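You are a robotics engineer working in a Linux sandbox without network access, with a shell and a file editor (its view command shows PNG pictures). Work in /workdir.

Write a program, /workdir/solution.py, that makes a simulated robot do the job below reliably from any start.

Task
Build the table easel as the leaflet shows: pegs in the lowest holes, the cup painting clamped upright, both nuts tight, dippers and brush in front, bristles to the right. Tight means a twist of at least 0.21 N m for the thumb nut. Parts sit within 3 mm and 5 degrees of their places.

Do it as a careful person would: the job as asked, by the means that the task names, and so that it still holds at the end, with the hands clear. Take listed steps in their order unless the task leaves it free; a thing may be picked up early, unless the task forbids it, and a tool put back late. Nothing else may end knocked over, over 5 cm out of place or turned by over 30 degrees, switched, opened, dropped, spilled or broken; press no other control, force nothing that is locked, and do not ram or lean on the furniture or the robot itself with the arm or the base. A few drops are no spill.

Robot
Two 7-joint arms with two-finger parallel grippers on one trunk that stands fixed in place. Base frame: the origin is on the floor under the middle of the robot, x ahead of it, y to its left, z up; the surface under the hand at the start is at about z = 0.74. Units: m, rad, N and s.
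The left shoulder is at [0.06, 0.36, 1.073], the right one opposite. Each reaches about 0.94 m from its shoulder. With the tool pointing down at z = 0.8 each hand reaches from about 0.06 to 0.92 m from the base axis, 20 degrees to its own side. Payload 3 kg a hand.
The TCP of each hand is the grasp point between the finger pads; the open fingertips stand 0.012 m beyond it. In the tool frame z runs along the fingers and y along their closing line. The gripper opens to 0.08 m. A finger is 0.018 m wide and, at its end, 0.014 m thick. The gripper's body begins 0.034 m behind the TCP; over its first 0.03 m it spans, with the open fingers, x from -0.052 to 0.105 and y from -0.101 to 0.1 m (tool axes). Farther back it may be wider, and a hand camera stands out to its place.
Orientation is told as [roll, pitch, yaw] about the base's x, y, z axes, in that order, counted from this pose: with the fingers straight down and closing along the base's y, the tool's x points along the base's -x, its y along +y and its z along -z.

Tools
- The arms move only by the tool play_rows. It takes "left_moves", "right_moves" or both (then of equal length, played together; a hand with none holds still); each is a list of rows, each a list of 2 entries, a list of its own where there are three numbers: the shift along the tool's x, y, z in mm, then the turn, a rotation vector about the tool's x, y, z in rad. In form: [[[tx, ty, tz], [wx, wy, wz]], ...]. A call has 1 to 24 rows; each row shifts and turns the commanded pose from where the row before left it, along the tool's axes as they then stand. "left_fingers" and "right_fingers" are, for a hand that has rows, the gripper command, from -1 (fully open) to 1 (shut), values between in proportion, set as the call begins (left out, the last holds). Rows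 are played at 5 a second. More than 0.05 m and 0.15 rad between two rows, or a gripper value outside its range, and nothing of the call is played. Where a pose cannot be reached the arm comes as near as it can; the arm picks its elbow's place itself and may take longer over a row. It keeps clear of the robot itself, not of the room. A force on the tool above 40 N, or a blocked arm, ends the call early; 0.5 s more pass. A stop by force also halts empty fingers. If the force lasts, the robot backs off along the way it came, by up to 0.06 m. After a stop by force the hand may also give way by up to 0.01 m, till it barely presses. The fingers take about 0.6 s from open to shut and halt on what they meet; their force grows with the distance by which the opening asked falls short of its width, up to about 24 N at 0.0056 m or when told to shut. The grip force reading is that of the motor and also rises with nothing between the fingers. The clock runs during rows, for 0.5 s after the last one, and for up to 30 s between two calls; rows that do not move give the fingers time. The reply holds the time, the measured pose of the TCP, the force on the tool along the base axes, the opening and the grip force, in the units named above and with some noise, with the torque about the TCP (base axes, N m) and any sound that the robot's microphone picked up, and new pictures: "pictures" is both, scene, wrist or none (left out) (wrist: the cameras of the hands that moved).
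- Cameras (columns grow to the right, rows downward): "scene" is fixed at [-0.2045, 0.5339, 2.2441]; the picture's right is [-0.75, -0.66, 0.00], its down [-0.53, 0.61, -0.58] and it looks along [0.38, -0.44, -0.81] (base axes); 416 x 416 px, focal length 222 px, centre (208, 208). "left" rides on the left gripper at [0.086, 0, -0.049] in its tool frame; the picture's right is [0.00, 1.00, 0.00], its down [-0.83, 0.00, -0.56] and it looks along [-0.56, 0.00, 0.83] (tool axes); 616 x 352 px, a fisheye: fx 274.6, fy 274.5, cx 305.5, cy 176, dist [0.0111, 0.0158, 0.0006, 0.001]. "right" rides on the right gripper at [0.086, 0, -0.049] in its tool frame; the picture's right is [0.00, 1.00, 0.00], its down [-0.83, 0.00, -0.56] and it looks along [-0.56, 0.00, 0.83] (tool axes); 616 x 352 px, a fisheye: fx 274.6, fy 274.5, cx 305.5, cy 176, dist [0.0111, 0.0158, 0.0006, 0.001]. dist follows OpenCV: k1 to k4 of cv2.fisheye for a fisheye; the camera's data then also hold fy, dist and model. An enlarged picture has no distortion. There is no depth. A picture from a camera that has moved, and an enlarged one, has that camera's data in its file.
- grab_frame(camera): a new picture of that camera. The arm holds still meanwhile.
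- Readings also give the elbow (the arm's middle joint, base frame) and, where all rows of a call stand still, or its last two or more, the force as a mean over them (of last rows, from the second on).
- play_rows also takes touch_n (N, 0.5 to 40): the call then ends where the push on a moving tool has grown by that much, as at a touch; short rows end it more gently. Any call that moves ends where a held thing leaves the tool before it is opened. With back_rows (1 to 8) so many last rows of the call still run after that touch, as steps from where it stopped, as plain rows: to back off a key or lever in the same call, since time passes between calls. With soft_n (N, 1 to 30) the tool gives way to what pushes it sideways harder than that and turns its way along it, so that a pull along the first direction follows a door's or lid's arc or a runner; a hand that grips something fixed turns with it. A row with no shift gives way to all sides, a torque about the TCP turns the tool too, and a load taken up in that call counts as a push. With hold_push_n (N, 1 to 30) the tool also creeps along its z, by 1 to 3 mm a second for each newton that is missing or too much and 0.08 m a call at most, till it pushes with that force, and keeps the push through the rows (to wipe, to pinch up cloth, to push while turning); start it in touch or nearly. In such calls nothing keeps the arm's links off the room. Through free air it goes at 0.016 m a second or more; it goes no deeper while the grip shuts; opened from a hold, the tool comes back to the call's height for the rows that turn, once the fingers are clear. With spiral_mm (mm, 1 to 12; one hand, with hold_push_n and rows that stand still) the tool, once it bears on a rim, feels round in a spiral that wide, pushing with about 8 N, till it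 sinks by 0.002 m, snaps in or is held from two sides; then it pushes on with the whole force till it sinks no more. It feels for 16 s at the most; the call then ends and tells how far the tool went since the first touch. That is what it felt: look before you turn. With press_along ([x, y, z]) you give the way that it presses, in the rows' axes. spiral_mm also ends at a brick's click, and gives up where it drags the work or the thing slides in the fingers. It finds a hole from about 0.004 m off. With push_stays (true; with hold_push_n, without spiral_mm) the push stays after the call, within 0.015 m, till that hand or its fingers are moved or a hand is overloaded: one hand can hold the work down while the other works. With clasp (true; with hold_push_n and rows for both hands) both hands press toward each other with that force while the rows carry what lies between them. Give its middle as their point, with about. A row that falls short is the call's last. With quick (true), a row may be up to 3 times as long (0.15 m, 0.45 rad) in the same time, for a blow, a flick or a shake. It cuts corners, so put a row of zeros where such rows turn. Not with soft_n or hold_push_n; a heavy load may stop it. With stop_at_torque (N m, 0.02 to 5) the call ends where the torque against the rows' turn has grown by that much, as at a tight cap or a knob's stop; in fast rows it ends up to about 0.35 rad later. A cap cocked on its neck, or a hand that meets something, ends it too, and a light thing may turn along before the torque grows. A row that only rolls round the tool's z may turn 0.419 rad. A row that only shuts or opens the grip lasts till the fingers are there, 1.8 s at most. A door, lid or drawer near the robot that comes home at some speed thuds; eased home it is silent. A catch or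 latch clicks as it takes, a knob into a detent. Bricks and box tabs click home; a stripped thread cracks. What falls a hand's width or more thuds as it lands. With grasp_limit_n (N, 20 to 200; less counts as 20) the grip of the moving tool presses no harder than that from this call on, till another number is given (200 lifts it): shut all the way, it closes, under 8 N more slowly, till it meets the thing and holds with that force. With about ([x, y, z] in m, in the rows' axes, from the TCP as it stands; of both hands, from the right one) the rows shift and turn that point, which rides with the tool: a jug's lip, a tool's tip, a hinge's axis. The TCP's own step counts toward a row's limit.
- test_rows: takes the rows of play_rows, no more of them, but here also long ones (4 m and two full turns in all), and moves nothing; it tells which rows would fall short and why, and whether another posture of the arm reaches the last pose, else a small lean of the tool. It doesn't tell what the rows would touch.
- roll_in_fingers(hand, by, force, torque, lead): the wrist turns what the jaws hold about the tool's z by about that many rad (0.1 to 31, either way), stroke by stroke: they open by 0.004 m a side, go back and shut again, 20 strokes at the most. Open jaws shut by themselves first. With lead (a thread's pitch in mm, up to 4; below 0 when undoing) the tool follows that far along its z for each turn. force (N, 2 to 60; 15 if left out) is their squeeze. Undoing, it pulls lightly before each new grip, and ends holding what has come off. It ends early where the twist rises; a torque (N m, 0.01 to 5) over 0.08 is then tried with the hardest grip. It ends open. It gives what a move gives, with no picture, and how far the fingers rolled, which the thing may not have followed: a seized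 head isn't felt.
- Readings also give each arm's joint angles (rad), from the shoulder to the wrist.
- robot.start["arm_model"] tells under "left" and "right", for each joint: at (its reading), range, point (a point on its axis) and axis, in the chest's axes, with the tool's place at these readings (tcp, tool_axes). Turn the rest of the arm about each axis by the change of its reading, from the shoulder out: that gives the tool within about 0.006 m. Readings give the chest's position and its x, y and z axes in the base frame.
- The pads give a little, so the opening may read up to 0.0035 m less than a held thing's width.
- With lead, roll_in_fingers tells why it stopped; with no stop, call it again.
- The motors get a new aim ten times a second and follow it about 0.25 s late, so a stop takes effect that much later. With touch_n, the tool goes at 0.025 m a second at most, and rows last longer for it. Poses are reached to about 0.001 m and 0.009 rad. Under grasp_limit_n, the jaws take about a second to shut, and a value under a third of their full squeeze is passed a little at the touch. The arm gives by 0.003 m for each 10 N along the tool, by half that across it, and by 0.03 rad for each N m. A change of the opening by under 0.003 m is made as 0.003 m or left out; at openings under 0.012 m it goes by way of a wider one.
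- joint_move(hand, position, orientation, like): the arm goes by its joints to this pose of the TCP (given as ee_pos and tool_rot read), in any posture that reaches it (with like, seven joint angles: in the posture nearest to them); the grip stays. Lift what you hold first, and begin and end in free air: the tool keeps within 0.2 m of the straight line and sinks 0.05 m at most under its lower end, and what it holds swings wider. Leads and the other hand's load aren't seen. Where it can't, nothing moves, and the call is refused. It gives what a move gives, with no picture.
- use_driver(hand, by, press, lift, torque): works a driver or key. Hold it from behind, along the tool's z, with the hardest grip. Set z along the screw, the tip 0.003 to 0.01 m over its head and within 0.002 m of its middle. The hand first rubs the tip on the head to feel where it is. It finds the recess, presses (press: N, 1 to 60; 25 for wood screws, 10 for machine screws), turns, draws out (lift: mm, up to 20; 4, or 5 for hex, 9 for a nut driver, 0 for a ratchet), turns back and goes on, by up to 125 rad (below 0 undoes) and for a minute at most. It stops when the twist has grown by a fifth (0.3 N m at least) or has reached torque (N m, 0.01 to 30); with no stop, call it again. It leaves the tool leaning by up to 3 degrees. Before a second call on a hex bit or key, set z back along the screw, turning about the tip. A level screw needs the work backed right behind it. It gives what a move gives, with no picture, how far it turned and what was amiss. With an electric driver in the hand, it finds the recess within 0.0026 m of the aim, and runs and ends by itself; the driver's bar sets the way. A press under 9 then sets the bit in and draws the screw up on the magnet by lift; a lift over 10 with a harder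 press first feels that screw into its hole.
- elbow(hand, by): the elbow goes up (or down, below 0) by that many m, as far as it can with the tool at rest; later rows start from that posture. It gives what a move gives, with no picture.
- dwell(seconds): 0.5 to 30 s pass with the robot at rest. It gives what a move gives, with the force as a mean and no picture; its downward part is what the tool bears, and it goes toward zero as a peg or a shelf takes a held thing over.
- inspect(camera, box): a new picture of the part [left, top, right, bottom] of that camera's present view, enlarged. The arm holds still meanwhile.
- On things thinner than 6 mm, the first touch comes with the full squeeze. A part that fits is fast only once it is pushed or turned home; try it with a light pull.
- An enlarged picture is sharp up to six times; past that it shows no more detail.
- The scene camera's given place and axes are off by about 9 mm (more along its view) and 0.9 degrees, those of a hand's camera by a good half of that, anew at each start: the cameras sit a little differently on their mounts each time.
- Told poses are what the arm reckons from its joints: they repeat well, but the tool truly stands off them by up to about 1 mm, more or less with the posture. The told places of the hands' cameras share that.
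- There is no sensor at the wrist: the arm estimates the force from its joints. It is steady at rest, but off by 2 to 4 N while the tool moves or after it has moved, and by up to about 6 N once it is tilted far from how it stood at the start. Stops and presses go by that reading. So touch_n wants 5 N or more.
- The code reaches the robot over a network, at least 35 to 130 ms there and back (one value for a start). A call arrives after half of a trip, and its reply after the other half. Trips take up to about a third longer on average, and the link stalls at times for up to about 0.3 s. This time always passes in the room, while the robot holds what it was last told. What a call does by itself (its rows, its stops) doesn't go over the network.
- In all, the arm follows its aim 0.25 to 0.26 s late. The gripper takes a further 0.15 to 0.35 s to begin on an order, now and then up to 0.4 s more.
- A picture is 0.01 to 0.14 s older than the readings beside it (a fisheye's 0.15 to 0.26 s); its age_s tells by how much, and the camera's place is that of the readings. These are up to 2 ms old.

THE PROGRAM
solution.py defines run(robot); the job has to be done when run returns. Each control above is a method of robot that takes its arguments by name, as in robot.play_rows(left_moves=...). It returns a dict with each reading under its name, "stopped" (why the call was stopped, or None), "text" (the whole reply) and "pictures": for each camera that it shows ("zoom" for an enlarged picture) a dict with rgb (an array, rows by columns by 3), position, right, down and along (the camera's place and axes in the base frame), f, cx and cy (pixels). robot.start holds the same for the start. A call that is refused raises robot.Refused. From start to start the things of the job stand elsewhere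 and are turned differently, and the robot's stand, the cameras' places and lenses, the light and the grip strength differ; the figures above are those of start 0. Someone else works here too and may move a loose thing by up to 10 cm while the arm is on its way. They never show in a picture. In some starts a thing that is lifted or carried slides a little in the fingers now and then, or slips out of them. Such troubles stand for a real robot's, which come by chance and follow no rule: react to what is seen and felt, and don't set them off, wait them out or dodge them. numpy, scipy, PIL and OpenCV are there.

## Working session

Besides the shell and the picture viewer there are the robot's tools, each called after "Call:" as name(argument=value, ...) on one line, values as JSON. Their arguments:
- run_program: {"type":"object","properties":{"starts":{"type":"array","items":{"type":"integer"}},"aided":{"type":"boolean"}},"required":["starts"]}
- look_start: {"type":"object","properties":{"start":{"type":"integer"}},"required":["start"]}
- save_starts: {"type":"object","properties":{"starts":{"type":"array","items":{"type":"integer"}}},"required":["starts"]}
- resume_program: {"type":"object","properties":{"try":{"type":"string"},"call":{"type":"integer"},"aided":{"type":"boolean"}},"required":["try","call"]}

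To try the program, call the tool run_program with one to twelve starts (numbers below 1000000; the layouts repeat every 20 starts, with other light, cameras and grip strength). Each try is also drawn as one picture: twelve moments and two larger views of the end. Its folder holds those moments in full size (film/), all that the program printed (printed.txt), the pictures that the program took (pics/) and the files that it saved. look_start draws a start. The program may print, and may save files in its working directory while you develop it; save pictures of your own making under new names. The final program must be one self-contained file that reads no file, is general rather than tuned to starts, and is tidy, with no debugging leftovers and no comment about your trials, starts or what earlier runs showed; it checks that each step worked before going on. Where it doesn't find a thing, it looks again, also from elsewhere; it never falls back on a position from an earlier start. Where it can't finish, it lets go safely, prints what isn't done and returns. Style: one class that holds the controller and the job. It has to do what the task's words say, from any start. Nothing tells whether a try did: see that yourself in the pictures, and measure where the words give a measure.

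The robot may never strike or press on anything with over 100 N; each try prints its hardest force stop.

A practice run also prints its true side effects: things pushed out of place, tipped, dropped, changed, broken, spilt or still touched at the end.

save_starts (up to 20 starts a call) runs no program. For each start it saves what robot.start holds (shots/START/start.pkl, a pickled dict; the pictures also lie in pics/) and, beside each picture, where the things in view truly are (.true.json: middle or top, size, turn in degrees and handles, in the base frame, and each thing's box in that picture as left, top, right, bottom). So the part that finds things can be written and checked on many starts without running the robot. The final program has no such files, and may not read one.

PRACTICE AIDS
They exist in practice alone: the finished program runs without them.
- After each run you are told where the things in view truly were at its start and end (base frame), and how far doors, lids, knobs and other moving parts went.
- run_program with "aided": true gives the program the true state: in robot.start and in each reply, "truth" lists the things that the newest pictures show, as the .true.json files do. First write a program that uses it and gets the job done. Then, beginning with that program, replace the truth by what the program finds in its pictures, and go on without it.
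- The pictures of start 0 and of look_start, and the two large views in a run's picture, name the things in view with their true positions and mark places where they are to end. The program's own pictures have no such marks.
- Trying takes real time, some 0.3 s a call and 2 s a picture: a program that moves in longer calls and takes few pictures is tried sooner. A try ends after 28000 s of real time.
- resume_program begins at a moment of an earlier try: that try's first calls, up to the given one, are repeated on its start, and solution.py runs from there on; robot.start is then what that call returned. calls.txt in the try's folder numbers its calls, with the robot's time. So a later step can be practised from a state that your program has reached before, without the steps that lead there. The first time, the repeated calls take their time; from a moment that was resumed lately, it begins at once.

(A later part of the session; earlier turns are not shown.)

Call:
run_program(starts=[144,146,147,148,152,154,155,157,158,141,143,145])

```text
start 144: the program ran to its end; ended at 401 s after 184 calls; force stops 0; side effects: none; picture: runs/046_start144/film.png
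truly, at the start (base frame, m): easel foot middle [0.674, 0.066, 0.771], turned -121.0 degrees; easel upright middle [0.88, 0.402, 0.877], turned -92.0 degrees; ledge peg middle [0.787, -0.156, 0.768], turned -92.0 degrees; thick washer middle [0.782, -0.286, 0.763], turned -92.0 degrees; small steel dipper middle [0.697, -0.283, 0.767], turned -92.0 degrees; easel upright middle [0.877, 0.302, 0.877], turned -92.0 degrees; ledge peg middle [0.785, -0.216, 0.768], turned -92.0 degrees; thick washer middle [0.78, -0.346, 0.763], turned -92.0 degrees; small steel dipper middle [0.695, -0.343, 0.767], turned -92.0 degrees; dark easel ledge middle [0.592, 0.395, 0.759], turned 88.0 degrees; small cup painting middle [0.868, -0.258, 0.817], turned -92.0 degrees; easel clamp bar middle [0.745, 0.381, 0.761], turned 90.0 degrees; easel head rail middle [0.811, 0.339, 0.758], turned -92.0 degrees; black study brush middle [0.619, -0.24, 0.768], turned -92.0 degrees; thumb nut middle [0.702, -0.153, 0.76], turned -92.0 degrees; thumb nut middle [0.7, -0.213, 0.76], turned -92.0 degrees
truly, at the end (base frame, m): easel foot middle [0.663, 0.039, 0.771], turned -61.0 degrees; easel upright middle [0.646, 0.143, 0.877], turned 119.0 degrees; ledge peg middle [0.733, -0.18, 0.759], turned 100.0 degrees; thick washer middle [0.782, -0.286, 0.763], turned -92.0 degrees; small steel dipper middle [0.697, -0.283, 0.767], turned -92.0 degrees; easel upright middle [0.742, -0.032, 0.877], turned -61.0 degrees; ledge peg middle [0.785, -0.216, 0.768], turned -92.0 degrees; thick washer middle [0.78, -0.346, 0.763], turned -92.0 degrees; small steel dipper middle [0.695, -0.343, 0.767], turned -92.0 degrees; dark easel ledge middle [0.591, 0.395, 0.759], turned 88.0 degrees; small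 cup painting middle [0.868, -0.258, 0.817], turned -92.0 degrees; easel clamp bar middle [0.745, 0.381, 0.761], turned 90.0 degrees; easel head rail middle [0.811, 0.339, 0.758], turned -92.0 degrees; black study brush middle [0.619, -0.24, 0.768], turned -92.0 degrees; thumb nut middle [0.733, -0.124, 0.76], turned -4.0 degrees; thumb nut middle [0.7, -0.213, 0.76], turned -92.0 degrees
[0] drops {'left nut', 'right peg', 'brush', 'right washer', 'left dipper'}
[123] DROP right peg [ 723.36 -165.92  796.39] [ 5.14 -3.09 -1.54] tray [-148.12   87.46   44.39] [ 5.14 -3.09  0.46]
[126] !!! Trying again: the right peg slipped out of the fingers.
[153] !!! Trying again: no hand can bring the right peg to its seat.
[162] !!! Trying again: no hand can bring the right peg to its seat.
[173] !!! Trying again: no hand can bring the right peg to its seat.
[184] FAILED right peg no hand can bring the right peg to its seat
[184] END

start 146: the program ran to its end; ended at 353 s after 147 calls; force stops 0; side effects: none; picture: runs/046_start146/film.png
truly, at the start (base frame, m): easel foot middle [0.735, -0.037, 0.771], turned 130.0 degrees; easel upright middle [0.894, 0.327, 0.877], turned -93.0 degrees; ledge peg middle [0.785, -0.227, 0.768], turned -93.0 degrees; thick washer middle [0.777, -0.357, 0.763], turned -93.0 degrees; small steel dipper middle [0.692, -0.352, 0.767], turned -93.0 degrees; easel upright middle [0.888, 0.227, 0.877], turned -93.0 degrees; ledge peg middle [0.782, -0.287, 0.768], turned -93.0 degrees; thick washer middle [0.773, -0.417, 0.763], turned -93.0 degrees; small steel dipper middle [0.674, -0.415, 0.767], turned -159.0 degrees; dark easel ledge middle [0.604, 0.324, 0.76], turned -90.0 degrees; small cup painting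 middle [0.864, -0.332, 0.817], turned -93.0 degrees; easel clamp bar middle [0.751, 0.271, 0.761], turned -93.0 degrees; easel head rail middle [0.823, 0.266, 0.758], turned -93.0 degrees; black study brush middle [0.615, -0.307, 0.768], turned -93.0 degrees; thumb nut middle [0.7, -0.222, 0.76], turned -93.0 degrees; thumb nut middle [0.696, -0.282, 0.76], turned -93.0 degrees
truly, at the end (base frame, m): easel foot middle [0.668, -0.01, 0.771], turned -63.0 degrees; easel upright middle [0.724, 0.121, 0.76], turned -135.0 degrees; ledge peg middle [0.785, -0.227, 0.768], turned -93.0 degrees; thick washer middle [0.777, -0.357, 0.763], turned -93.0 degrees; small steel dipper middle [0.692, -0.352, 0.767], turned -93.0 degrees; easel upright middle [0.744, -0.083, 0.877], turned -63.0 degrees; ledge peg middle [0.782, -0.287, 0.768], turned -93.0 degrees; thick washer middle [0.773, -0.417, 0.763], turned -93.0 degrees; small steel dipper middle [0.674, -0.415, 0.767], turned -159.0 degrees; dark easel ledge middle [0.604, 0.324, 0.76], turned -90.0 degrees; small cup painting middle [0.864, -0.332, 0.817], turned -93.0 degrees; easel clamp bar middle [0.753, 0.27, 0.761], turned -92.0 degrees; easel head rail middle [0.823, 0.266, 0.758], turned -93.0 degrees; black study brush middle [0.615, -0.307, 0.768], turned -93.0 degrees; thumb nut middle [0.7, -0.222, 0.76], turned -93.0 degrees; thumb nut middle [0.696, -0.282, 0.76], turned -93.0 degrees
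[0] drops {'left nut', 'left washer', 'left dipper', 'brush', 'left upright'}
[102] DROP left upright [713.39 254.22 854.72] [ -4.5   20.69 -91.39] tray [-186.93  576.75  102.72] [ -4.5   20.69 -87.72]
[105] !!! Trying again: the left upright slipped out of the fingers.
solution.py:1692: UserWarning: Gimbal lock detected. Setting third angle to zero since it is not possible to uniquely determine all angles.
  if after: after(self, r, *a, **k)
[118] !!! Trying again: no hand can bring the left upright to its seat.
solution.py:1690: UserWarning: Gimbal lock detected. Setting third angle to zero since it is not possible to uniquely determine all angles.
  if before: before(self, *a, **k)
[131] !!! Trying again: no hand can bring the left upright to its seat.
[139] !!! Trying again: no hand can bring the left upright to its seat.
[147] FAILED left upright no hand can bring the left upright to its seat
[147] END

start 147: the program ran to its end; ended at 398 s after 133 calls; force stops 0; side effects: none; picture: runs/046_start147/film.png
truly, at the start (base frame, m): easel foot middle [0.764, -0.029, 0.771], turned -88.0 degrees; easel upright middle [0.885, 0.37, 0.877], turned -90.0 degrees; ledge peg middle [0.811, -0.19, 0.768], turned -90.0 degrees; thick washer middle [0.81, -0.32, 0.763], turned -90.0 degrees; small steel dipper middle [0.725, -0.32, 0.767], turned -90.0 degrees; easel upright middle [0.885, 0.27, 0.877], turned -90.0 degrees; ledge peg middle [0.811, -0.25, 0.768], turned -90.0 degrees; thick washer middle [0.81, -0.38, 0.763], turned -90.0 degrees; small steel dipper middle [0.725, -0.38, 0.767], turned -90.0 degrees; dark easel ledge middle [0.615, 0.395, 0.763], turned 57.0 degrees; small cup painting middle [0.895, -0.29, 0.817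], turned -90.0 degrees; easel clamp bar middle [0.746, 0.305, 0.761], turned -90.0 degrees; easel head rail middle [0.823, 0.453, 0.757], turned -79.0 degrees; black study brush middle [0.645, -0.28, 0.768], turned -90.0 degrees; thumb nut middle [0.725, -0.19, 0.76], turned -90.0 degrees; thumb nut middle [0.705, -0.267, 0.76], turned 149.0 degrees
truly, at the end (base frame, m): easel foot middle [0.68, 0.021, 0.771], turned -75.0 degrees; easel upright middle [0.885, 0.154, 0.76], turned -93.0 degrees; ledge peg middle [0.811, -0.19, 0.768], turned -90.0 degrees; thick washer middle [0.81, -0.32, 0.763], turned -90.0 degrees; small steel dipper middle [0.725, -0.32, 0.767], turned -90.0 degrees; easel upright middle [0.74, -0.067, 0.877], turned -75.0 degrees; ledge peg middle [0.811, -0.25, 0.768], turned -90.0 degrees; thick washer middle [0.81, -0.38, 0.763], turned -90.0 degrees; small steel dipper middle [0.725, -0.38, 0.767], turned -90.0 degrees; dark easel ledge middle [0.615, 0.395, 0.763], turned 57.0 degrees; small cup painting middle [0.895, -0.29, 0.817], turned -90.0 degrees; easel clamp bar middle [0.747, 0.305, 0.761], turned -90.0 degrees; easel head rail middle [0.823, 0.453, 0.757], turned -79.0 degrees; black study brush middle [0.645, -0.28, 0.768], turned -90.0 degrees; thumb nut middle [0.725, -0.19, 0.76], turned -90.0 degrees; thumb nut middle [0.705, -0.267, 0.76], turned 149.0 degrees
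[0] drops {'left nut', 'left dipper', 'left upright', 'brush', 'left washer'}
[90] DROP left upright [744.52 180.73 811.04] [ 0.96  3.92 10.53] tray [-150.21  470.15   59.04] [ 0.96  3.92 10.45]
[93] !!! Trying again: the left upright slipped out of the fingers.
solution.py:1692: UserWarning: Gimbal lock detected. Setting third angle to zero since it is not possible to uniquely determine all angles.
  if after: after(self, r, *a, **k)
[103] !!! Trying again: no hand can bring the left upright to its seat.
solution.py:1690: UserWarning: Gimbal lock detected. Setting third angle to zero since it is not possible to uniquely determine all angles.
  if before: before(self, *a, **k)
[111] !!! Trying again: no hand can bring the left upright to its seat.
[122] !!! Trying again: no hand can bring the left upright to its seat.
[133] FAILED left upright no hand can bring the left upright to its seat
[133] END

start 148: the program ran to its end; ended at 485 s after 193 calls; force stops 0; side effects: none; picture: runs/046_start148/film.png
truly, at the start (base frame, m): easel foot middle [0.662, 0.032, 0.771], turned 131.0 degrees; easel upright middle [0.877, 0.406, 0.877], turned -90.0 degrees; ledge peg middle [0.804, -0.154, 0.768], turned -90.0 degrees; thick washer middle [0.804, -0.284, 0.763], turned -90.0 degrees; small steel dipper middle [0.719, -0.285, 0.767], turned -90.0 degrees; easel upright middle [0.877, 0.306, 0.877], turned -90.0 degrees; ledge peg middle [0.804, -0.214, 0.768], turned -90.0 degrees; thick washer middle [0.804, -0.344, 0.763], turned -90.0 degrees; small steel dipper middle [0.717, -0.361, 0.767], turned -22.0 degrees; dark easel ledge middle [0.651, 0.34, 0.763], turned -90.0 degrees; small cup painting middle [0.889, -0.254, 0.817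], turned -90.0 degrees; easel clamp bar middle [0.739, 0.34, 0.761], turned -90.0 degrees; easel head rail middle [0.81, 0.341, 0.758], turned -90.0 degrees; black study brush middle [0.639, -0.245, 0.768], turned -90.0 degrees; thumb nut middle [0.718, -0.155, 0.76], turned -90.0 degrees; thumb nut middle [0.706, -0.222, 0.76], turned 29.0 degrees
truly, at the end (base frame, m): easel foot middle [0.673, 0.036, 0.771], turned -60.0 degrees; easel upright middle [0.702, 0.199, 0.764], turned 42.0 degrees; ledge peg middle [0.804, -0.154, 0.768], turned -90.0 degrees; thick washer middle [0.804, -0.284, 0.763], turned -90.0 degrees; small steel dipper middle [0.719, -0.285, 0.767], turned -90.0 degrees; easel upright middle [0.754, -0.033, 0.877], turned -60.0 degrees; ledge peg middle [0.804, -0.214, 0.768], turned -90.0 degrees; thick washer middle [0.804, -0.344, 0.763], turned -90.0 degrees; small steel dipper middle [0.717, -0.361, 0.767], turned -22.0 degrees; dark easel ledge middle [0.65, 0.34, 0.763], turned -90.0 degrees; small cup painting middle [0.889, -0.254, 0.817], turned -90.0 degrees; easel clamp bar middle [0.828, 0.075, 0.761], turned -60.0 degrees; easel head rail middle [0.81, 0.341, 0.758], turned -90.0 degrees; black study brush middle [0.639, -0.245, 0.768], turned -90.0 degrees; thumb nut middle [0.718, -0.155, 0.76], turned -90.0 degrees; thumb nut middle [0.706, -0.222, 0.76], turned 29.0 degrees
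[0] drops {'right dipper', 'left upright', 'right washer', 'left nut', 'brush'}
[43] !!! Trying again: the left hand did not get there (stopped in row 7 (left hand): the held thing left the tool; the commanded pose is now the measured one).
[44] !!! Trying again: the foot slipped out of the fingers.
[120] DROP left upright [696.47 335.01 869.59] [ -3.17  25.02 -81.45] tray [-190.7   589.24  117.59] [ -3.17  25.02 -81.49]
[123] !!! Trying again: the left upright slipped out of the fingers.
[140] !!! Trying again: no hand can bring the left upright to its seat.
[152] !!! Trying again: no hand can bring the left upright to its seat.
[180] !!! Trying again: no hand can bring the left upright to its seat.
[193] FAILED left upright no hand can bring the left upright to its seat
[193] END

start 152: the program ran to its end; ended at 428 s after 207 calls; force stops 0; side effects: none; picture: runs/046_start152/film.png
truly, at the start (base frame, m): easel foot middle [0.731, 0.076, 0.771], turned 144.0 degrees; easel upright middle [0.904, 0.444, 0.877], turned -93.0 degrees; ledge peg middle [0.796, -0.11, 0.768], turned -93.0 degrees; thick washer middle [0.788, -0.24, 0.763], turned -93.0 degrees; small steel dipper middle [0.703, -0.235, 0.767], turned -93.0 degrees; easel upright middle [0.898, 0.345, 0.877], turned -93.0 degrees; ledge peg middle [0.793, -0.17, 0.768], turned -93.0 degrees; thick washer middle [0.785, -0.3, 0.763], turned -93.0 degrees; small steel dipper middle [0.7, -0.295, 0.767], turned -93.0 degrees; dark easel ledge middle [0.632, 0.413, 0.763], turned 106.0 degrees; small cup painting middle [0.875, -0.215, 0.817], turned -93.0 degrees; easel clamp bar middle [0.762, 0.388, 0.761], turned -93.0 degrees; easel head rail middle [0.833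, 0.383, 0.758], turned -93.0 degrees; black study brush middle [0.626, -0.19, 0.768], turned -93.0 degrees; thumb nut middle [0.731, -0.11, 0.76], turned 31.0 degrees; thumb nut middle [0.708, -0.165, 0.76], turned -93.0 degrees
truly, at the end (base frame, m): easel foot middle [0.68, 0.088, 0.771], turned -62.0 degrees; easel upright middle [0.664, 0.193, 0.877], turned 118.0 degrees; ledge peg middle [0.75, 0.012, 0.801], turned -63.0 degrees; small steel dipper middle [0.703, -0.235, 0.767], turned -93.0 degrees; easel upright middle [0.757, 0.015, 0.877], turned -62.0 degrees; ledge peg middle [0.679, 0.035, 0.77], turned -74.0 degrees; small steel dipper middle [0.7, -0.295, 0.767], turned -93.0 degrees; dark easel ledge middle [0.632, 0.413, 0.763], turned 106.0 degrees; small cup painting middle [0.875, -0.215, 0.817], turned -93.0 degrees; easel clamp bar middle [0.762, 0.388, 0.761], turned -93.0 degrees; easel head rail middle [0.833, 0.383, 0.758], turned -93.0 degrees; black study brush middle [0.626, -0.19, 0.768], turned -93.0 degrees; thumb nut middle [0.73, -0.11, 0.76], turned 30.0 degrees; thumb nut middle [0.708, -0.165, 0.76], turned -93.0 degrees; easel work board middle [0.768, 0.092, 0.76], turned -93.0 degrees; green painting t-shirt middle [1.062, 0.112, 0.784], its own corners (two of the hem, then the upper outer ends) [[0.968, 0.104, 0.743], [1.072, 0.131, 0.742], [0.981, -0.017, 0.752], [0.993, 0.172, 0.741]], the middle of its top edge [1.172, 0.08, 0.744], 12% lying open
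[0] drops {'left peg', 'left washer', 'left nut', 'brush', 'right dipper'}
[153] DROP left peg [680.6   35.46 848.82] [ 0.01 -3.   15.34] tray [-209.63  238.05   96.82] [ 0.01 -3.   18.58]
[156] !!! Trying again: the left peg slipped out of the fingers.
[174] !!! Trying again: no hand can bring the left peg to its seat.
[187] !!! Trying again: no hand can bring the left peg to its seat.
[197] !!! Trying again: no hand can bring the left peg to its seat.
[207] FAILED left peg no hand can bring the left peg to its seat
[207] END

start 154: the program ran to its end; ended at 347 s after 168 calls; force stops 0; side effects: none; picture: runs/046_start154/film.png
truly, at the start (base frame, m): easel foot middle [0.727, 0.057, 0.771], turned 13.0 degrees; easel upright middle [0.861, 0.471, 0.877], turned -87.0 degrees; ledge peg middle [0.815, -0.092, 0.768], turned -87.0 degrees; thick washer middle [0.821, -0.222, 0.763], turned -87.0 degrees; small steel dipper middle [0.736, -0.227, 0.767], turned -87.0 degrees; easel upright middle [0.866, 0.371, 0.877], turned -87.0 degrees; ledge peg middle [0.818, -0.152, 0.768], turned -87.0 degrees; thick washer middle [0.824, -0.282, 0.763], turned -87.0 degrees; small steel dipper middle [0.739, -0.287, 0.767], turned -87.0 degrees; dark easel ledge middle [0.617, 0.373, 0.763], turned 80.0 degrees; small cup painting middle [0.904, -0.188, 0.817], turned -87.0 degrees; easel clamp bar middle [0.726, 0.399, 0.761], turned -87.0 degrees; easel head rail middle [0.808, 0.295, 0.758], turned -87.0 degrees; black study brush middle [0.654, -0.191, 0.768], turned -87.0 degrees; thumb nut middle [0.729, -0.097, 0.76], turned -87.0 degrees; thumb nut middle [0.722, -0.158, 0.76], turned -88.0 degrees
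truly, at the end (base frame, m): easel foot middle [0.675, 0.092, 0.771], turned -58.0 degrees; easel upright middle [0.651, 0.195, 0.877], turned 122.0 degrees; ledge peg middle [0.723, -0.058, 0.759], turned -71.0 degrees; thick washer middle [0.821, -0.222, 0.763], turned -87.0 degrees; small steel dipper middle [0.736, -0.227, 0.767], turned -87.0 degrees; easel upright middle [0.758, 0.026, 0.877], turned -58.0 degrees; ledge peg middle [0.818, -0.152, 0.768], turned -87.0 degrees; thick washer middle [0.824, -0.282, 0.763], turned -87.0 degrees; small steel dipper middle [0.739, -0.287, 0.767], turned -87.0 degrees; dark easel ledge middle [0.617, 0.373, 0.763], turned 80.0 degrees; small cup painting middle [0.904, -0.188, 0.817], turned -87.0 degrees; easel clamp bar middle [0.726, 0.399, 0.761], turned -87.0 degrees; easel head rail middle [0.808, 0.295, 0.758], turned -87.0 degrees; black study brush middle [0.654, -0.191, 0.768], turned -87.0 degrees; thumb nut middle [0.729, -0.097, 0.76], turned -87.0 degrees; thumb nut middle [0.722, -0.158, 0.76], turned -88.0 degrees
[0] drops {'left dipper', 'left nut', 'right peg', 'left washer', 'brush'}
[125] DROP right peg [722.13 -58.21 806.1 ] [ 2.33 -3.52 18.19] tray [-175.28  138.98   54.1 ] [ 2.33 -3.52 15.42]
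[128] !!! Trying again: the right peg slipped out of the fingers.
[139] !!! Trying again: no hand can bring the right peg to its seat.
[150] !!! Trying again: no hand can bring the right peg to its seat.
[160] !!! Trying again: no hand can bring the right peg to its seat.
[168] FAILED right peg no hand can bring the right peg to its seat
[168] END

start 155: the program ran to its end; ended at 1299 s after 633 calls; force stops 0; side effects: none; picture: runs/046_start155/film.png
truly, at the start (base frame, m): easel foot middle [0.76, 0.067, 0.771], turned -37.0 degrees; easel upright middle [0.893, 0.4, 0.877], turned -93.0 degrees; ledge peg middle [0.79, -0.156, 0.768], turned -93.0 degrees; thick washer middle [0.783, -0.286, 0.763], turned -93.0 degrees; small steel dipper middle [0.698, -0.281, 0.767], turned -93.0 degrees; easel upright middle [0.888, 0.3, 0.877], turned -93.0 degrees; ledge peg middle [0.787, -0.216, 0.768], turned -93.0 degrees; thick washer middle [0.78, -0.345, 0.763], turned -93.0 degrees; small steel dipper middle [0.695, -0.341, 0.767], turned -93.0 degrees; dark easel ledge middle [0.664, 0.346, 0.763], turned -93.0 degrees; small cup painting middle [0.869, -0.26, 0.817], turned -93.0 degrees; easel clamp bar middle [0.751, 0.342, 0.761], turned -93.0 degrees; easel head rail middle [0.823, 0.338, 0.758], turned -93.0 degrees; black study brush middle [0.62, -0.237, 0.768], turned -93.0 degrees; thumb nut middle [0.705, -0.151, 0.76], turned -93.0 degrees; thumb nut middle [0.702, -0.211, 0.76], turned -93.0 degrees
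truly, at the end (base frame, m): easel foot middle [0.673, 0.042, 0.771], turned -62.0 degrees; easel upright middle [0.657, 0.146, 0.878], turned 118.0 degrees; ledge peg middle [0.744, -0.034, 0.801], turned -61.0 degrees; small steel dipper middle [0.562, -0.113, 0.758], turned -93.0 degrees; easel upright middle [0.75, -0.03, 0.878], turned -62.0 degrees; small steel dipper middle [0.666, -0.007, 0.773], turned -35.0 degrees; dark easel ledge middle [0.694, 0.053, 0.818], turned -62.0 degrees; small cup painting middle [0.688, 0.05, 0.876], turned -62.0 degrees; easel clamp bar middle [0.695, 0.054, 0.943], turned -62.0 degrees; easel head rail middle [0.702, 0.057, 0.977], turned 118.0 degrees; black study brush middle [0.615, 0.01, 0.79], turned -62.0 degrees; thumb nut middle [0.633, -0.174, 0.76], turned -87.0 degrees; easel work board middle [0.762, 0.046, 0.76], turned -93.0 degrees; green painting t-shirt middle [1.062, 0.063, 0.784], its own corners (two of the hem, then the upper outer ends) [[0.968, 0.055, 0.743], [1.072, 0.082, 0.742], [0.981, -0.066, 0.752], [0.993, 0.122, 0.741]], the middle of its top edge [1.172, 0.031, 0.744], 12% lying open
[0] drops {'left peg', 'left nut', 'brush', 'left washer', 'left dipper'}
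[156] DROP left peg [ 750.81 -173.77  786.11] [-0.11 -3.1   0.37] tray [-123.4    79.73   34.11] [-0.11 -3.1   3.31]
[159] !!! Trying again: the left peg slipped out of the fingers.
[358] DROP left washer [ 657.47 -123.06  946.41] [0.28 0.   5.04] tray [-219.22  125.58  194.41] [0.28 0.   7.99]
[361] !!! Trying again: the left washer slipped out of the fingers.
[445] DROP left nut [ 638.08 -172.74  850.87] [ 0.12  0.53 14.99] tray [-236.04   74.97   98.87] [ 0.12  0.53 17.94]
[448] !!! Trying again: the left nut slipped out of the fingers.
[459] !!! Trying again: no hand can bring the left nut to its seat.
[469] !!! Trying again: no hand can bring the left nut to its seat.
[480] !!! Trying again: no hand can bring the left nut to its seat.
[490] FAILED left nut no hand can bring the left nut to its seat
[521] DROP left dipper [640.22 -84.8  848.22] [0.16 1.53 4.82] tray [-238.41  162.9    96.22] [0.16 1.53 7.77]
[524] !!! Trying again: the left dipper slipped out of the fingers.
[538] !!! Trying again: no hand can bring the left dipper to its seat.
[553] !!! Trying again: no hand can bring the left dipper to its seat.
[566] !!! Trying again: no hand can bring the left dipper to its seat.
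[577] FAILED left dipper no hand can bring the left dipper to its seat
[588] DROP brush [ 593.2  -206.53  802.21] [-0.19  0.18 -2.84] tray [-279.12   38.92   50.21] [-0.19  0.18  0.1 ]
[591] !!! Trying again: the brush slipped out of the fingers.
[633] END

start 157: the program ran to its end; ended at 1740 s after 250 calls; force stops 0; side effects: none; picture: runs/046_start157/film.png
truly, at the start (base frame, m): easel foot middle [0.676, -0.033, 0.771], turned -103.0 degrees; easel upright middle [0.888, 0.354, 0.877], turned -90.0 degrees; ledge peg middle [0.809, -0.206, 0.768], turned -90.0 degrees; thick washer middle [0.807, -0.336, 0.763], turned -90.0 degrees; small steel dipper middle [0.722, -0.335, 0.767], turned -90.0 degrees; easel upright middle [0.887, 0.254, 0.877], turned -90.0 degrees; ledge peg middle [0.809, -0.266, 0.768], turned -90.0 degrees; thick washer middle [0.807, -0.396, 0.763], turned -90.0 degrees; small steel dipper middle [0.723, -0.407, 0.767], turned -45.0 degrees; dark easel ledge middle [0.617, 0.318, 0.763], turned -116.0 degrees; small cup painting middle [0.893, -0.307, 0.817], turned -90.0 degrees; easel clamp bar middle [0.749, 0.29, 0.761], turned -90.0 degrees; easel head rail middle [0.82, 0.289, 0.758], turned -90.0 degrees; black study brush middle [0.643, -0.295, 0.768], turned -90.0 degrees; thumb nut middle [0.723, -0.205, 0.76], turned -90.0 degrees; thumb nut middle [0.723, -0.265, 0.76], turned -90.0 degrees
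truly, at the end (base frame, m): easel foot middle [0.68, 0.006, 0.771], turned -75.0 degrees; easel upright middle [0.977, 0.267, 0.748], turned 165.0 degrees; ledge peg middle [0.809, -0.206, 0.768], turned -90.0 degrees; thick washer middle [0.808, -0.336, 0.763], turned -90.0 degrees; small steel dipper middle [0.723, -0.335, 0.767], turned -90.0 degrees; easel upright middle [0.739, -0.082, 0.877], turned -75.0 degrees; ledge peg middle [0.809, -0.266, 0.768], turned -90.0 degrees; thick washer middle [0.807, -0.396, 0.763], turned -90.0 degrees; small steel dipper middle [0.723, -0.407, 0.767], turned -45.0 degrees; dark easel ledge middle [0.617, 0.318, 0.763], turned -116.0 degrees; small cup painting middle [0.893, -0.307, 0.817], turned -90.0 degrees; easel clamp bar middle [0.749, 0.29, 0.761], turned -90.0 degrees; easel head rail middle [0.82, 0.289, 0.758], turned -90.0 degrees; black study brush middle [0.643, -0.295, 0.768], turned -90.0 degrees; thumb nut middle [0.723, -0.205, 0.76], turned -90.0 degrees; thumb nut middle [0.723, -0.265, 0.76], turned -90.0 degrees
[0] drops {'right washer', 'brush', 'left dipper', 'left upright', 'left nut'}
[41] !!! Trying again: the foot is not where it was.
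[100] DROP left upright [823.86 252.39 815.73] [-0.31  4.29  2.98] tray [-73.39 557.89  63.73] [-0.31  4.29  3.52]
[103] !!! Trying again: the left upright slipped out of the fingers.
[152] !!! Trying again: the left upright is not where it was.
[198] !!! Trying again: the left upright is not where it was.
[240] !!! Trying again: the left upright was not found.
[250] FAILED left upright the left upright is not where it was
[250] END

start 158: the program ran to its end; ended at 446 s after 141 calls; force stops 0; side effects: none; picture: runs/046_start158/film.png
truly, at the start (base frame, m): easel foot middle [0.673, 0.016, 0.771], turned 23.0 degrees; easel upright middle [0.866, 0.398, 0.877], turned -93.0 degrees; ledge peg middle [0.765, -0.158, 0.768], turned -93.0 degrees; thick washer middle [0.758, -0.288, 0.763], turned -93.0 degrees; small steel dipper middle [0.673, -0.284, 0.767], turned -93.0 degrees; easel upright middle [0.861, 0.298, 0.877], turned -93.0 degrees; ledge peg middle [0.762, -0.218, 0.768], turned -93.0 degrees; thick washer middle [0.755, -0.348, 0.763], turned -93.0 degrees; small steel dipper middle [0.671, -0.344, 0.767], turned -93.0 degrees; dark easel ledge middle [0.596, 0.382, 0.763], turned -114.0 degrees; small cup painting middle [0.845, -0.262, 0.817], turned -93.0 degrees; easel clamp bar middle [0.725, 0.339, 0.761], turned -93.0 degrees; easel head rail middle [0.796, 0.336, 0.758], turned -93.0 degrees; black study brush middle [0.595, -0.24, 0.768], turned -93.0 degrees; thumb nut middle [0.662, -0.155, 0.76], turned 8.0 degrees; thumb nut middle [0.677, -0.214, 0.76], turned -93.0 degrees
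truly, at the end (base frame, m): easel foot middle [0.646, 0.037, 0.771], turned -63.0 degrees; easel upright middle [0.824, 0.305, 0.76], turned -2.0 degrees; ledge peg middle [0.765, -0.158, 0.768], turned -93.0 degrees; thick washer middle [0.758, -0.288, 0.763], turned -93.0 degrees; small steel dipper middle [0.673, -0.284, 0.767], turned -93.0 degrees; easel upright middle [0.722, -0.037, 0.877], turned -63.0 degrees; ledge peg middle [0.762, -0.218, 0.768], turned -93.0 degrees; thick washer middle [0.755, -0.348, 0.763], turned -93.0 degrees; small steel dipper middle [0.671, -0.344, 0.767], turned -93.0 degrees; dark easel ledge middle [0.596, 0.382, 0.763], turned -114.0 degrees; small cup painting middle [0.845, -0.262, 0.817], turned -93.0 degrees; easel clamp bar middle [0.725, 0.339, 0.761], turned -93.0 degrees; easel head rail middle [0.797, 0.336, 0.758], turned -93.0 degrees; black study brush middle [0.595, -0.24, 0.768], turned -93.0 degrees; thumb nut middle [0.663, -0.155, 0.76], turned 8.0 degrees; thumb nut middle [0.677, -0.214, 0.76], turned -93.0 degrees
[0] drops {'left washer', 'brush', 'left nut', 'left upright', 'right dipper'}
[97] DROP left upright [696.81 388.17 946.21] [  4.63   6.32 -15.35] tray [-180.3   643.42  194.21] [  4.63   6.32 -12.65]
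[100] !!! Trying again: the left upright slipped out of the fingers.
solution.py:1692: UserWarning: Gimbal lock detected. Setting third angle to zero since it is not possible to uniquely determine all angles.
  if after: after(self, r, *a, **k)
[113] !!! Trying again: no hand can bring the left upright to its seat.
solution.py:1690: UserWarning: Gimbal lock detected. Setting third angle to zero since it is not possible to uniquely determine all angles.
  if before: before(self, *a, **k)
[121] !!! Trying again: no hand can bring the left upright to its seat.
[131] !!! Trying again: no hand can bring the left upright to its seat.
[141] FAILED left upright no hand can bring the left upright to its seat
[141] END

start 141: the program ran to its end; ended at 481 s after 146 calls; force stops 0; side effects: none; picture: runs/046_start141/film.png
truly, at the start (base frame, m): easel foot middle [0.748, -0.045, 0.771], turned 25.0 degrees; easel upright middle [0.91, 0.337, 0.877], turned -95.0 degrees; ledge peg middle [0.788, -0.215, 0.768], turned -95.0 degrees; thick washer middle [0.776, -0.344, 0.763], turned -95.0 degrees; small steel dipper middle [0.692, -0.337, 0.767], turned -95.0 degrees; easel upright middle [0.901, 0.237, 0.877], turned -95.0 degrees; ledge peg middle [0.783, -0.275, 0.768], turned -95.0 degrees; thick washer middle [0.771, -0.404, 0.763], turned -95.0 degrees; small steel dipper middle [0.687, -0.397, 0.767], turned -95.0 degrees; dark easel ledge middle [0.638, 0.301, 0.763], turned 94.0 degrees; small cup painting middle [0.864, -0.322, 0.817], turned -95.0 degrees; easel clamp bar middle [0.754, 0.33, 0.761], turned 75.0 degrees; easel head rail middle [0.837, 0.278, 0.758], turned -95.0 degrees; black study brush middle [0.615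, -0.291, 0.768], turned -95.0 degrees; thumb nut middle [0.703, -0.208, 0.76], turned -95.0 degrees; thumb nut middle [0.698, -0.267, 0.76], turned -95.0 degrees
truly, at the end (base frame, m): easel foot middle [0.68, 0.026, 0.771], turned -95.0 degrees; easel upright middle [0.968, 0.22, 0.748], turned 176.0 degrees; ledge peg middle [0.788, -0.215, 0.768], turned -95.0 degrees; thick washer middle [0.776, -0.344, 0.763], turned -95.0 degrees; small steel dipper middle [0.692, -0.337, 0.767], turned -95.0 degrees; easel upright middle [0.706, -0.076, 0.877], turned -95.0 degrees; ledge peg middle [0.783, -0.275, 0.768], turned -95.0 degrees; thick washer middle [0.771, -0.404, 0.763], turned -95.0 degrees; small steel dipper middle [0.687, -0.397, 0.767], turned -95.0 degrees; dark easel ledge middle [0.638, 0.301, 0.763], turned 94.0 degrees; small cup painting middle [0.864, -0.322, 0.817], turned -95.0 degrees; easel clamp bar middle [0.754, 0.33, 0.761], turned 75.0 degrees; easel head rail middle [0.837, 0.278, 0.758], turned -95.0 degrees; black study brush middle [0.615, -0.291, 0.768], turned -95.0 degrees; thumb nut middle [0.703, -0.208, 0.76], turned -95.0 degrees; thumb nut middle [0.698, -0.267, 0.76], turned -95.0 degrees
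[0] drops {'brush', 'left upright', 'left dipper', 'right washer', 'left nut'}
[93] DROP left upright [849.05 243.73 808.57] [ 1.69  0.6  -4.95] tray [-64.   561.37  56.57] [ 1.69  0.6  -0.1 ]
[96] !!! Trying again: the left upright slipped out of the fingers.
solution.py:1692: UserWarning: Gimbal lock detected. Setting third angle to zero since it is not possible to uniquely determine all angles.
  if after: after(self, r, *a, **k)
[106] !!! Trying again: no hand can bring the left upright to its seat.
solution.py:1690: UserWarning: Gimbal lock detected. Setting third angle to zero since it is not possible to uniquely determine all angles.
  if before: before(self, *a, **k)
[119] !!! Trying again: the left upright is not where it was.
[135] !!! Trying again: the left upright is not where it was.
[146] FAILED left upright no hand can bring the left upright to its seat
[146] END

start 143: the program ran to its end; ended at 386 s after 198 calls; force stops 0; side effects: none; picture: runs/046_start143/film.png
truly, at the start (base frame, m): easel foot middle [0.693, -0.003, 0.771], turned 88.0 degrees; easel upright middle [0.889, 0.367, 0.877], turned -91.0 degrees; ledge peg middle [0.808, -0.192, 0.768], turned -91.0 degrees; thick washer middle [0.806, -0.322, 0.763], turned -91.0 degrees; small steel dipper middle [0.721, -0.321, 0.767], turned -91.0 degrees; easel upright middle [0.887, 0.267, 0.877], turned -91.0 degrees; ledge peg middle [0.807, -0.252, 0.768], turned -91.0 degrees; thick washer middle [0.806, -0.382, 0.763], turned -91.0 degrees; small steel dipper middle [0.721, -0.381, 0.767], turned -91.0 degrees; dark easel ledge middle [0.599, 0.353, 0.76], turned -87.0 degrees; small cup painting middle [0.891, -0.293, 0.817], turned -91.0 degrees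; easel clamp bar middle [0.745, 0.331, 0.761], turned 85.0 degrees; easel head rail middle [0.821, 0.303, 0.758], turned -91.0 degrees; black study brush middle [0.642, -0.28, 0.768], turned -91.0 degrees; thumb nut middle [0.706, -0.18, 0.76], turned 99.0 degrees; thumb nut middle [0.708, -0.258, 0.76], turned -137.0 degrees
truly, at the end (base frame, m): easel foot middle [0.681, 0.022, 0.771], turned -61.0 degrees; easel upright middle [0.662, 0.126, 0.877], turned 119.0 degrees; ledge peg middle [0.706, -0.081, 0.789], turned -60.0 degrees; thick washer middle [0.806, -0.322, 0.763], turned -91.0 degrees; small steel dipper middle [0.721, -0.321, 0.767], turned -91.0 degrees; easel upright middle [0.761, -0.048, 0.877], turned -61.0 degrees; ledge peg middle [0.807, -0.252, 0.768], turned -91.0 degrees; thick washer middle [0.806, -0.382, 0.763], turned -91.0 degrees; small steel dipper middle [0.721, -0.381, 0.767], turned -91.0 degrees; dark easel ledge middle [0.599, 0.353, 0.759], turned -87.0 degrees; small cup painting middle [0.891, -0.293, 0.817], turned -91.0 degrees; easel clamp bar middle [0.745, 0.331, 0.761], turned 85.0 degrees; easel head rail middle [0.821, 0.303, 0.758], turned -91.0 degrees; black study brush middle [0.642, -0.28, 0.768], turned -91.0 degrees; thumb nut middle [0.706, -0.18, 0.76], turned 99.0 degrees; thumb nut middle [0.708, -0.258, 0.76], turned -137.0 degrees
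[0] drops {'left nut', 'right washer', 'right peg', 'brush', 'right dipper'}
[128] DROP right peg [715.63 -73.86 844.77] [14.88 -3.15 29.79] tray [-178.16  215.02   92.77] [14.88 -3.15 30.37]
[131] !!! Trying again: the right peg slipped out of the fingers.
[147] !!! Trying again: no hand can bring the right peg to its seat.
[168] !!! Trying again: the right peg is not where it was put.
[190] !!! Trying again: no hand can bring the right peg to its seat.
[198] FAILED right peg no hand can bring the right peg to its seat
[198] END

start 145: the program ran to its end; ended at 376 s after 168 calls; force stops 0; side effects: none; picture: runs/046_start145/film.png
truly, at the start (base frame, m): easel foot middle [0.683, 0.085, 0.771], turned 94.0 degrees; easel upright middle [0.849, 0.479, 0.877], turned -88.0 degrees; ledge peg middle [0.798, -0.083, 0.768], turned -88.0 degrees; thick washer middle [0.802, -0.213, 0.763], turned -88.0 degrees; small steel dipper middle [0.719, -0.199, 0.767], turned 2.0 degrees; easel upright middle [0.853, 0.379, 0.877], turned -88.0 degrees; ledge peg middle [0.8, -0.143, 0.768], turned -88.0 degrees; thick washer middle [0.805, -0.273, 0.763], turned -88.0 degrees; small steel dipper middle [0.72, -0.277, 0.767], turned -88.0 degrees; dark easel ledge middle [0.621, 0.45, 0.763], turned 98.0 degrees; small cup painting middle [0.886, -0.18, 0.817], turned -88.0 degrees; easel clamp bar middle [0.713, 0.409, 0.761], turned -88.0 degrees; easel head rail middle [0.793, 0.498, 0.758], turned -77.0 degrees; black study brush middle [0.636, -0.18, 0.768], turned -88.0 degrees; thumb nut middle [0.712, -0.087, 0.76], turned -88.0 degrees; thumb nut middle [0.715, -0.147, 0.76], turned -88.0 degrees
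truly, at the end (base frame, m): easel foot middle [0.66, 0.101, 0.771], turned -58.0 degrees; easel upright middle [0.636, 0.205, 0.877], turned 122.0 degrees; ledge peg middle [0.749, -0.069, 0.759], turned 78.0 degrees; thick washer middle [0.802, -0.213, 0.763], turned -88.0 degrees; small steel dipper middle [0.719, -0.199, 0.767], turned 2.0 degrees; easel upright middle [0.742, 0.035, 0.877], turned -58.0 degrees; ledge peg middle [0.8, -0.143, 0.768], turned -88.0 degrees; thick washer middle [0.805, -0.273, 0.763], turned -88.0 degrees; small steel dipper middle [0.72, -0.277, 0.767], turned -88.0 degrees; dark easel ledge middle [0.621, 0.45, 0.763], turned 98.0 degrees; small cup painting middle [0.886, -0.18, 0.817], turned -88.0 degrees; easel clamp bar middle [0.713, 0.409, 0.761], turned -88.0 degrees; easel head rail middle [0.793, 0.498, 0.758], turned -77.0 degrees; black study brush middle [0.636, -0.18, 0.768], turned -88.0 degrees; thumb nut middle [0.712, -0.087, 0.76], turned -88.0 degrees; thumb nut middle [0.715, -0.147, 0.76], turned -87.0 degrees
[0] drops {'left nut', 'right washer', 'brush', 'left dipper', 'right peg'}
[121] DROP right peg [ 720.04 -106.17  849.22] [-0.01 -3.15  2.81] tray [-163.12   80.37   97.22] [-0.01 -3.15  0.4 ]
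[124] !!! Trying again: the right peg slipped out of the fingers.
[134] !!! Trying again: no hand can bring the right peg to its seat.
[147] !!! Trying again: no hand can bring the right peg to its seat.
[159] !!! Trying again: no hand can bring the right peg to its seat.
[168] FAILED right peg no hand can bring the right peg to its seat
[168] END
```

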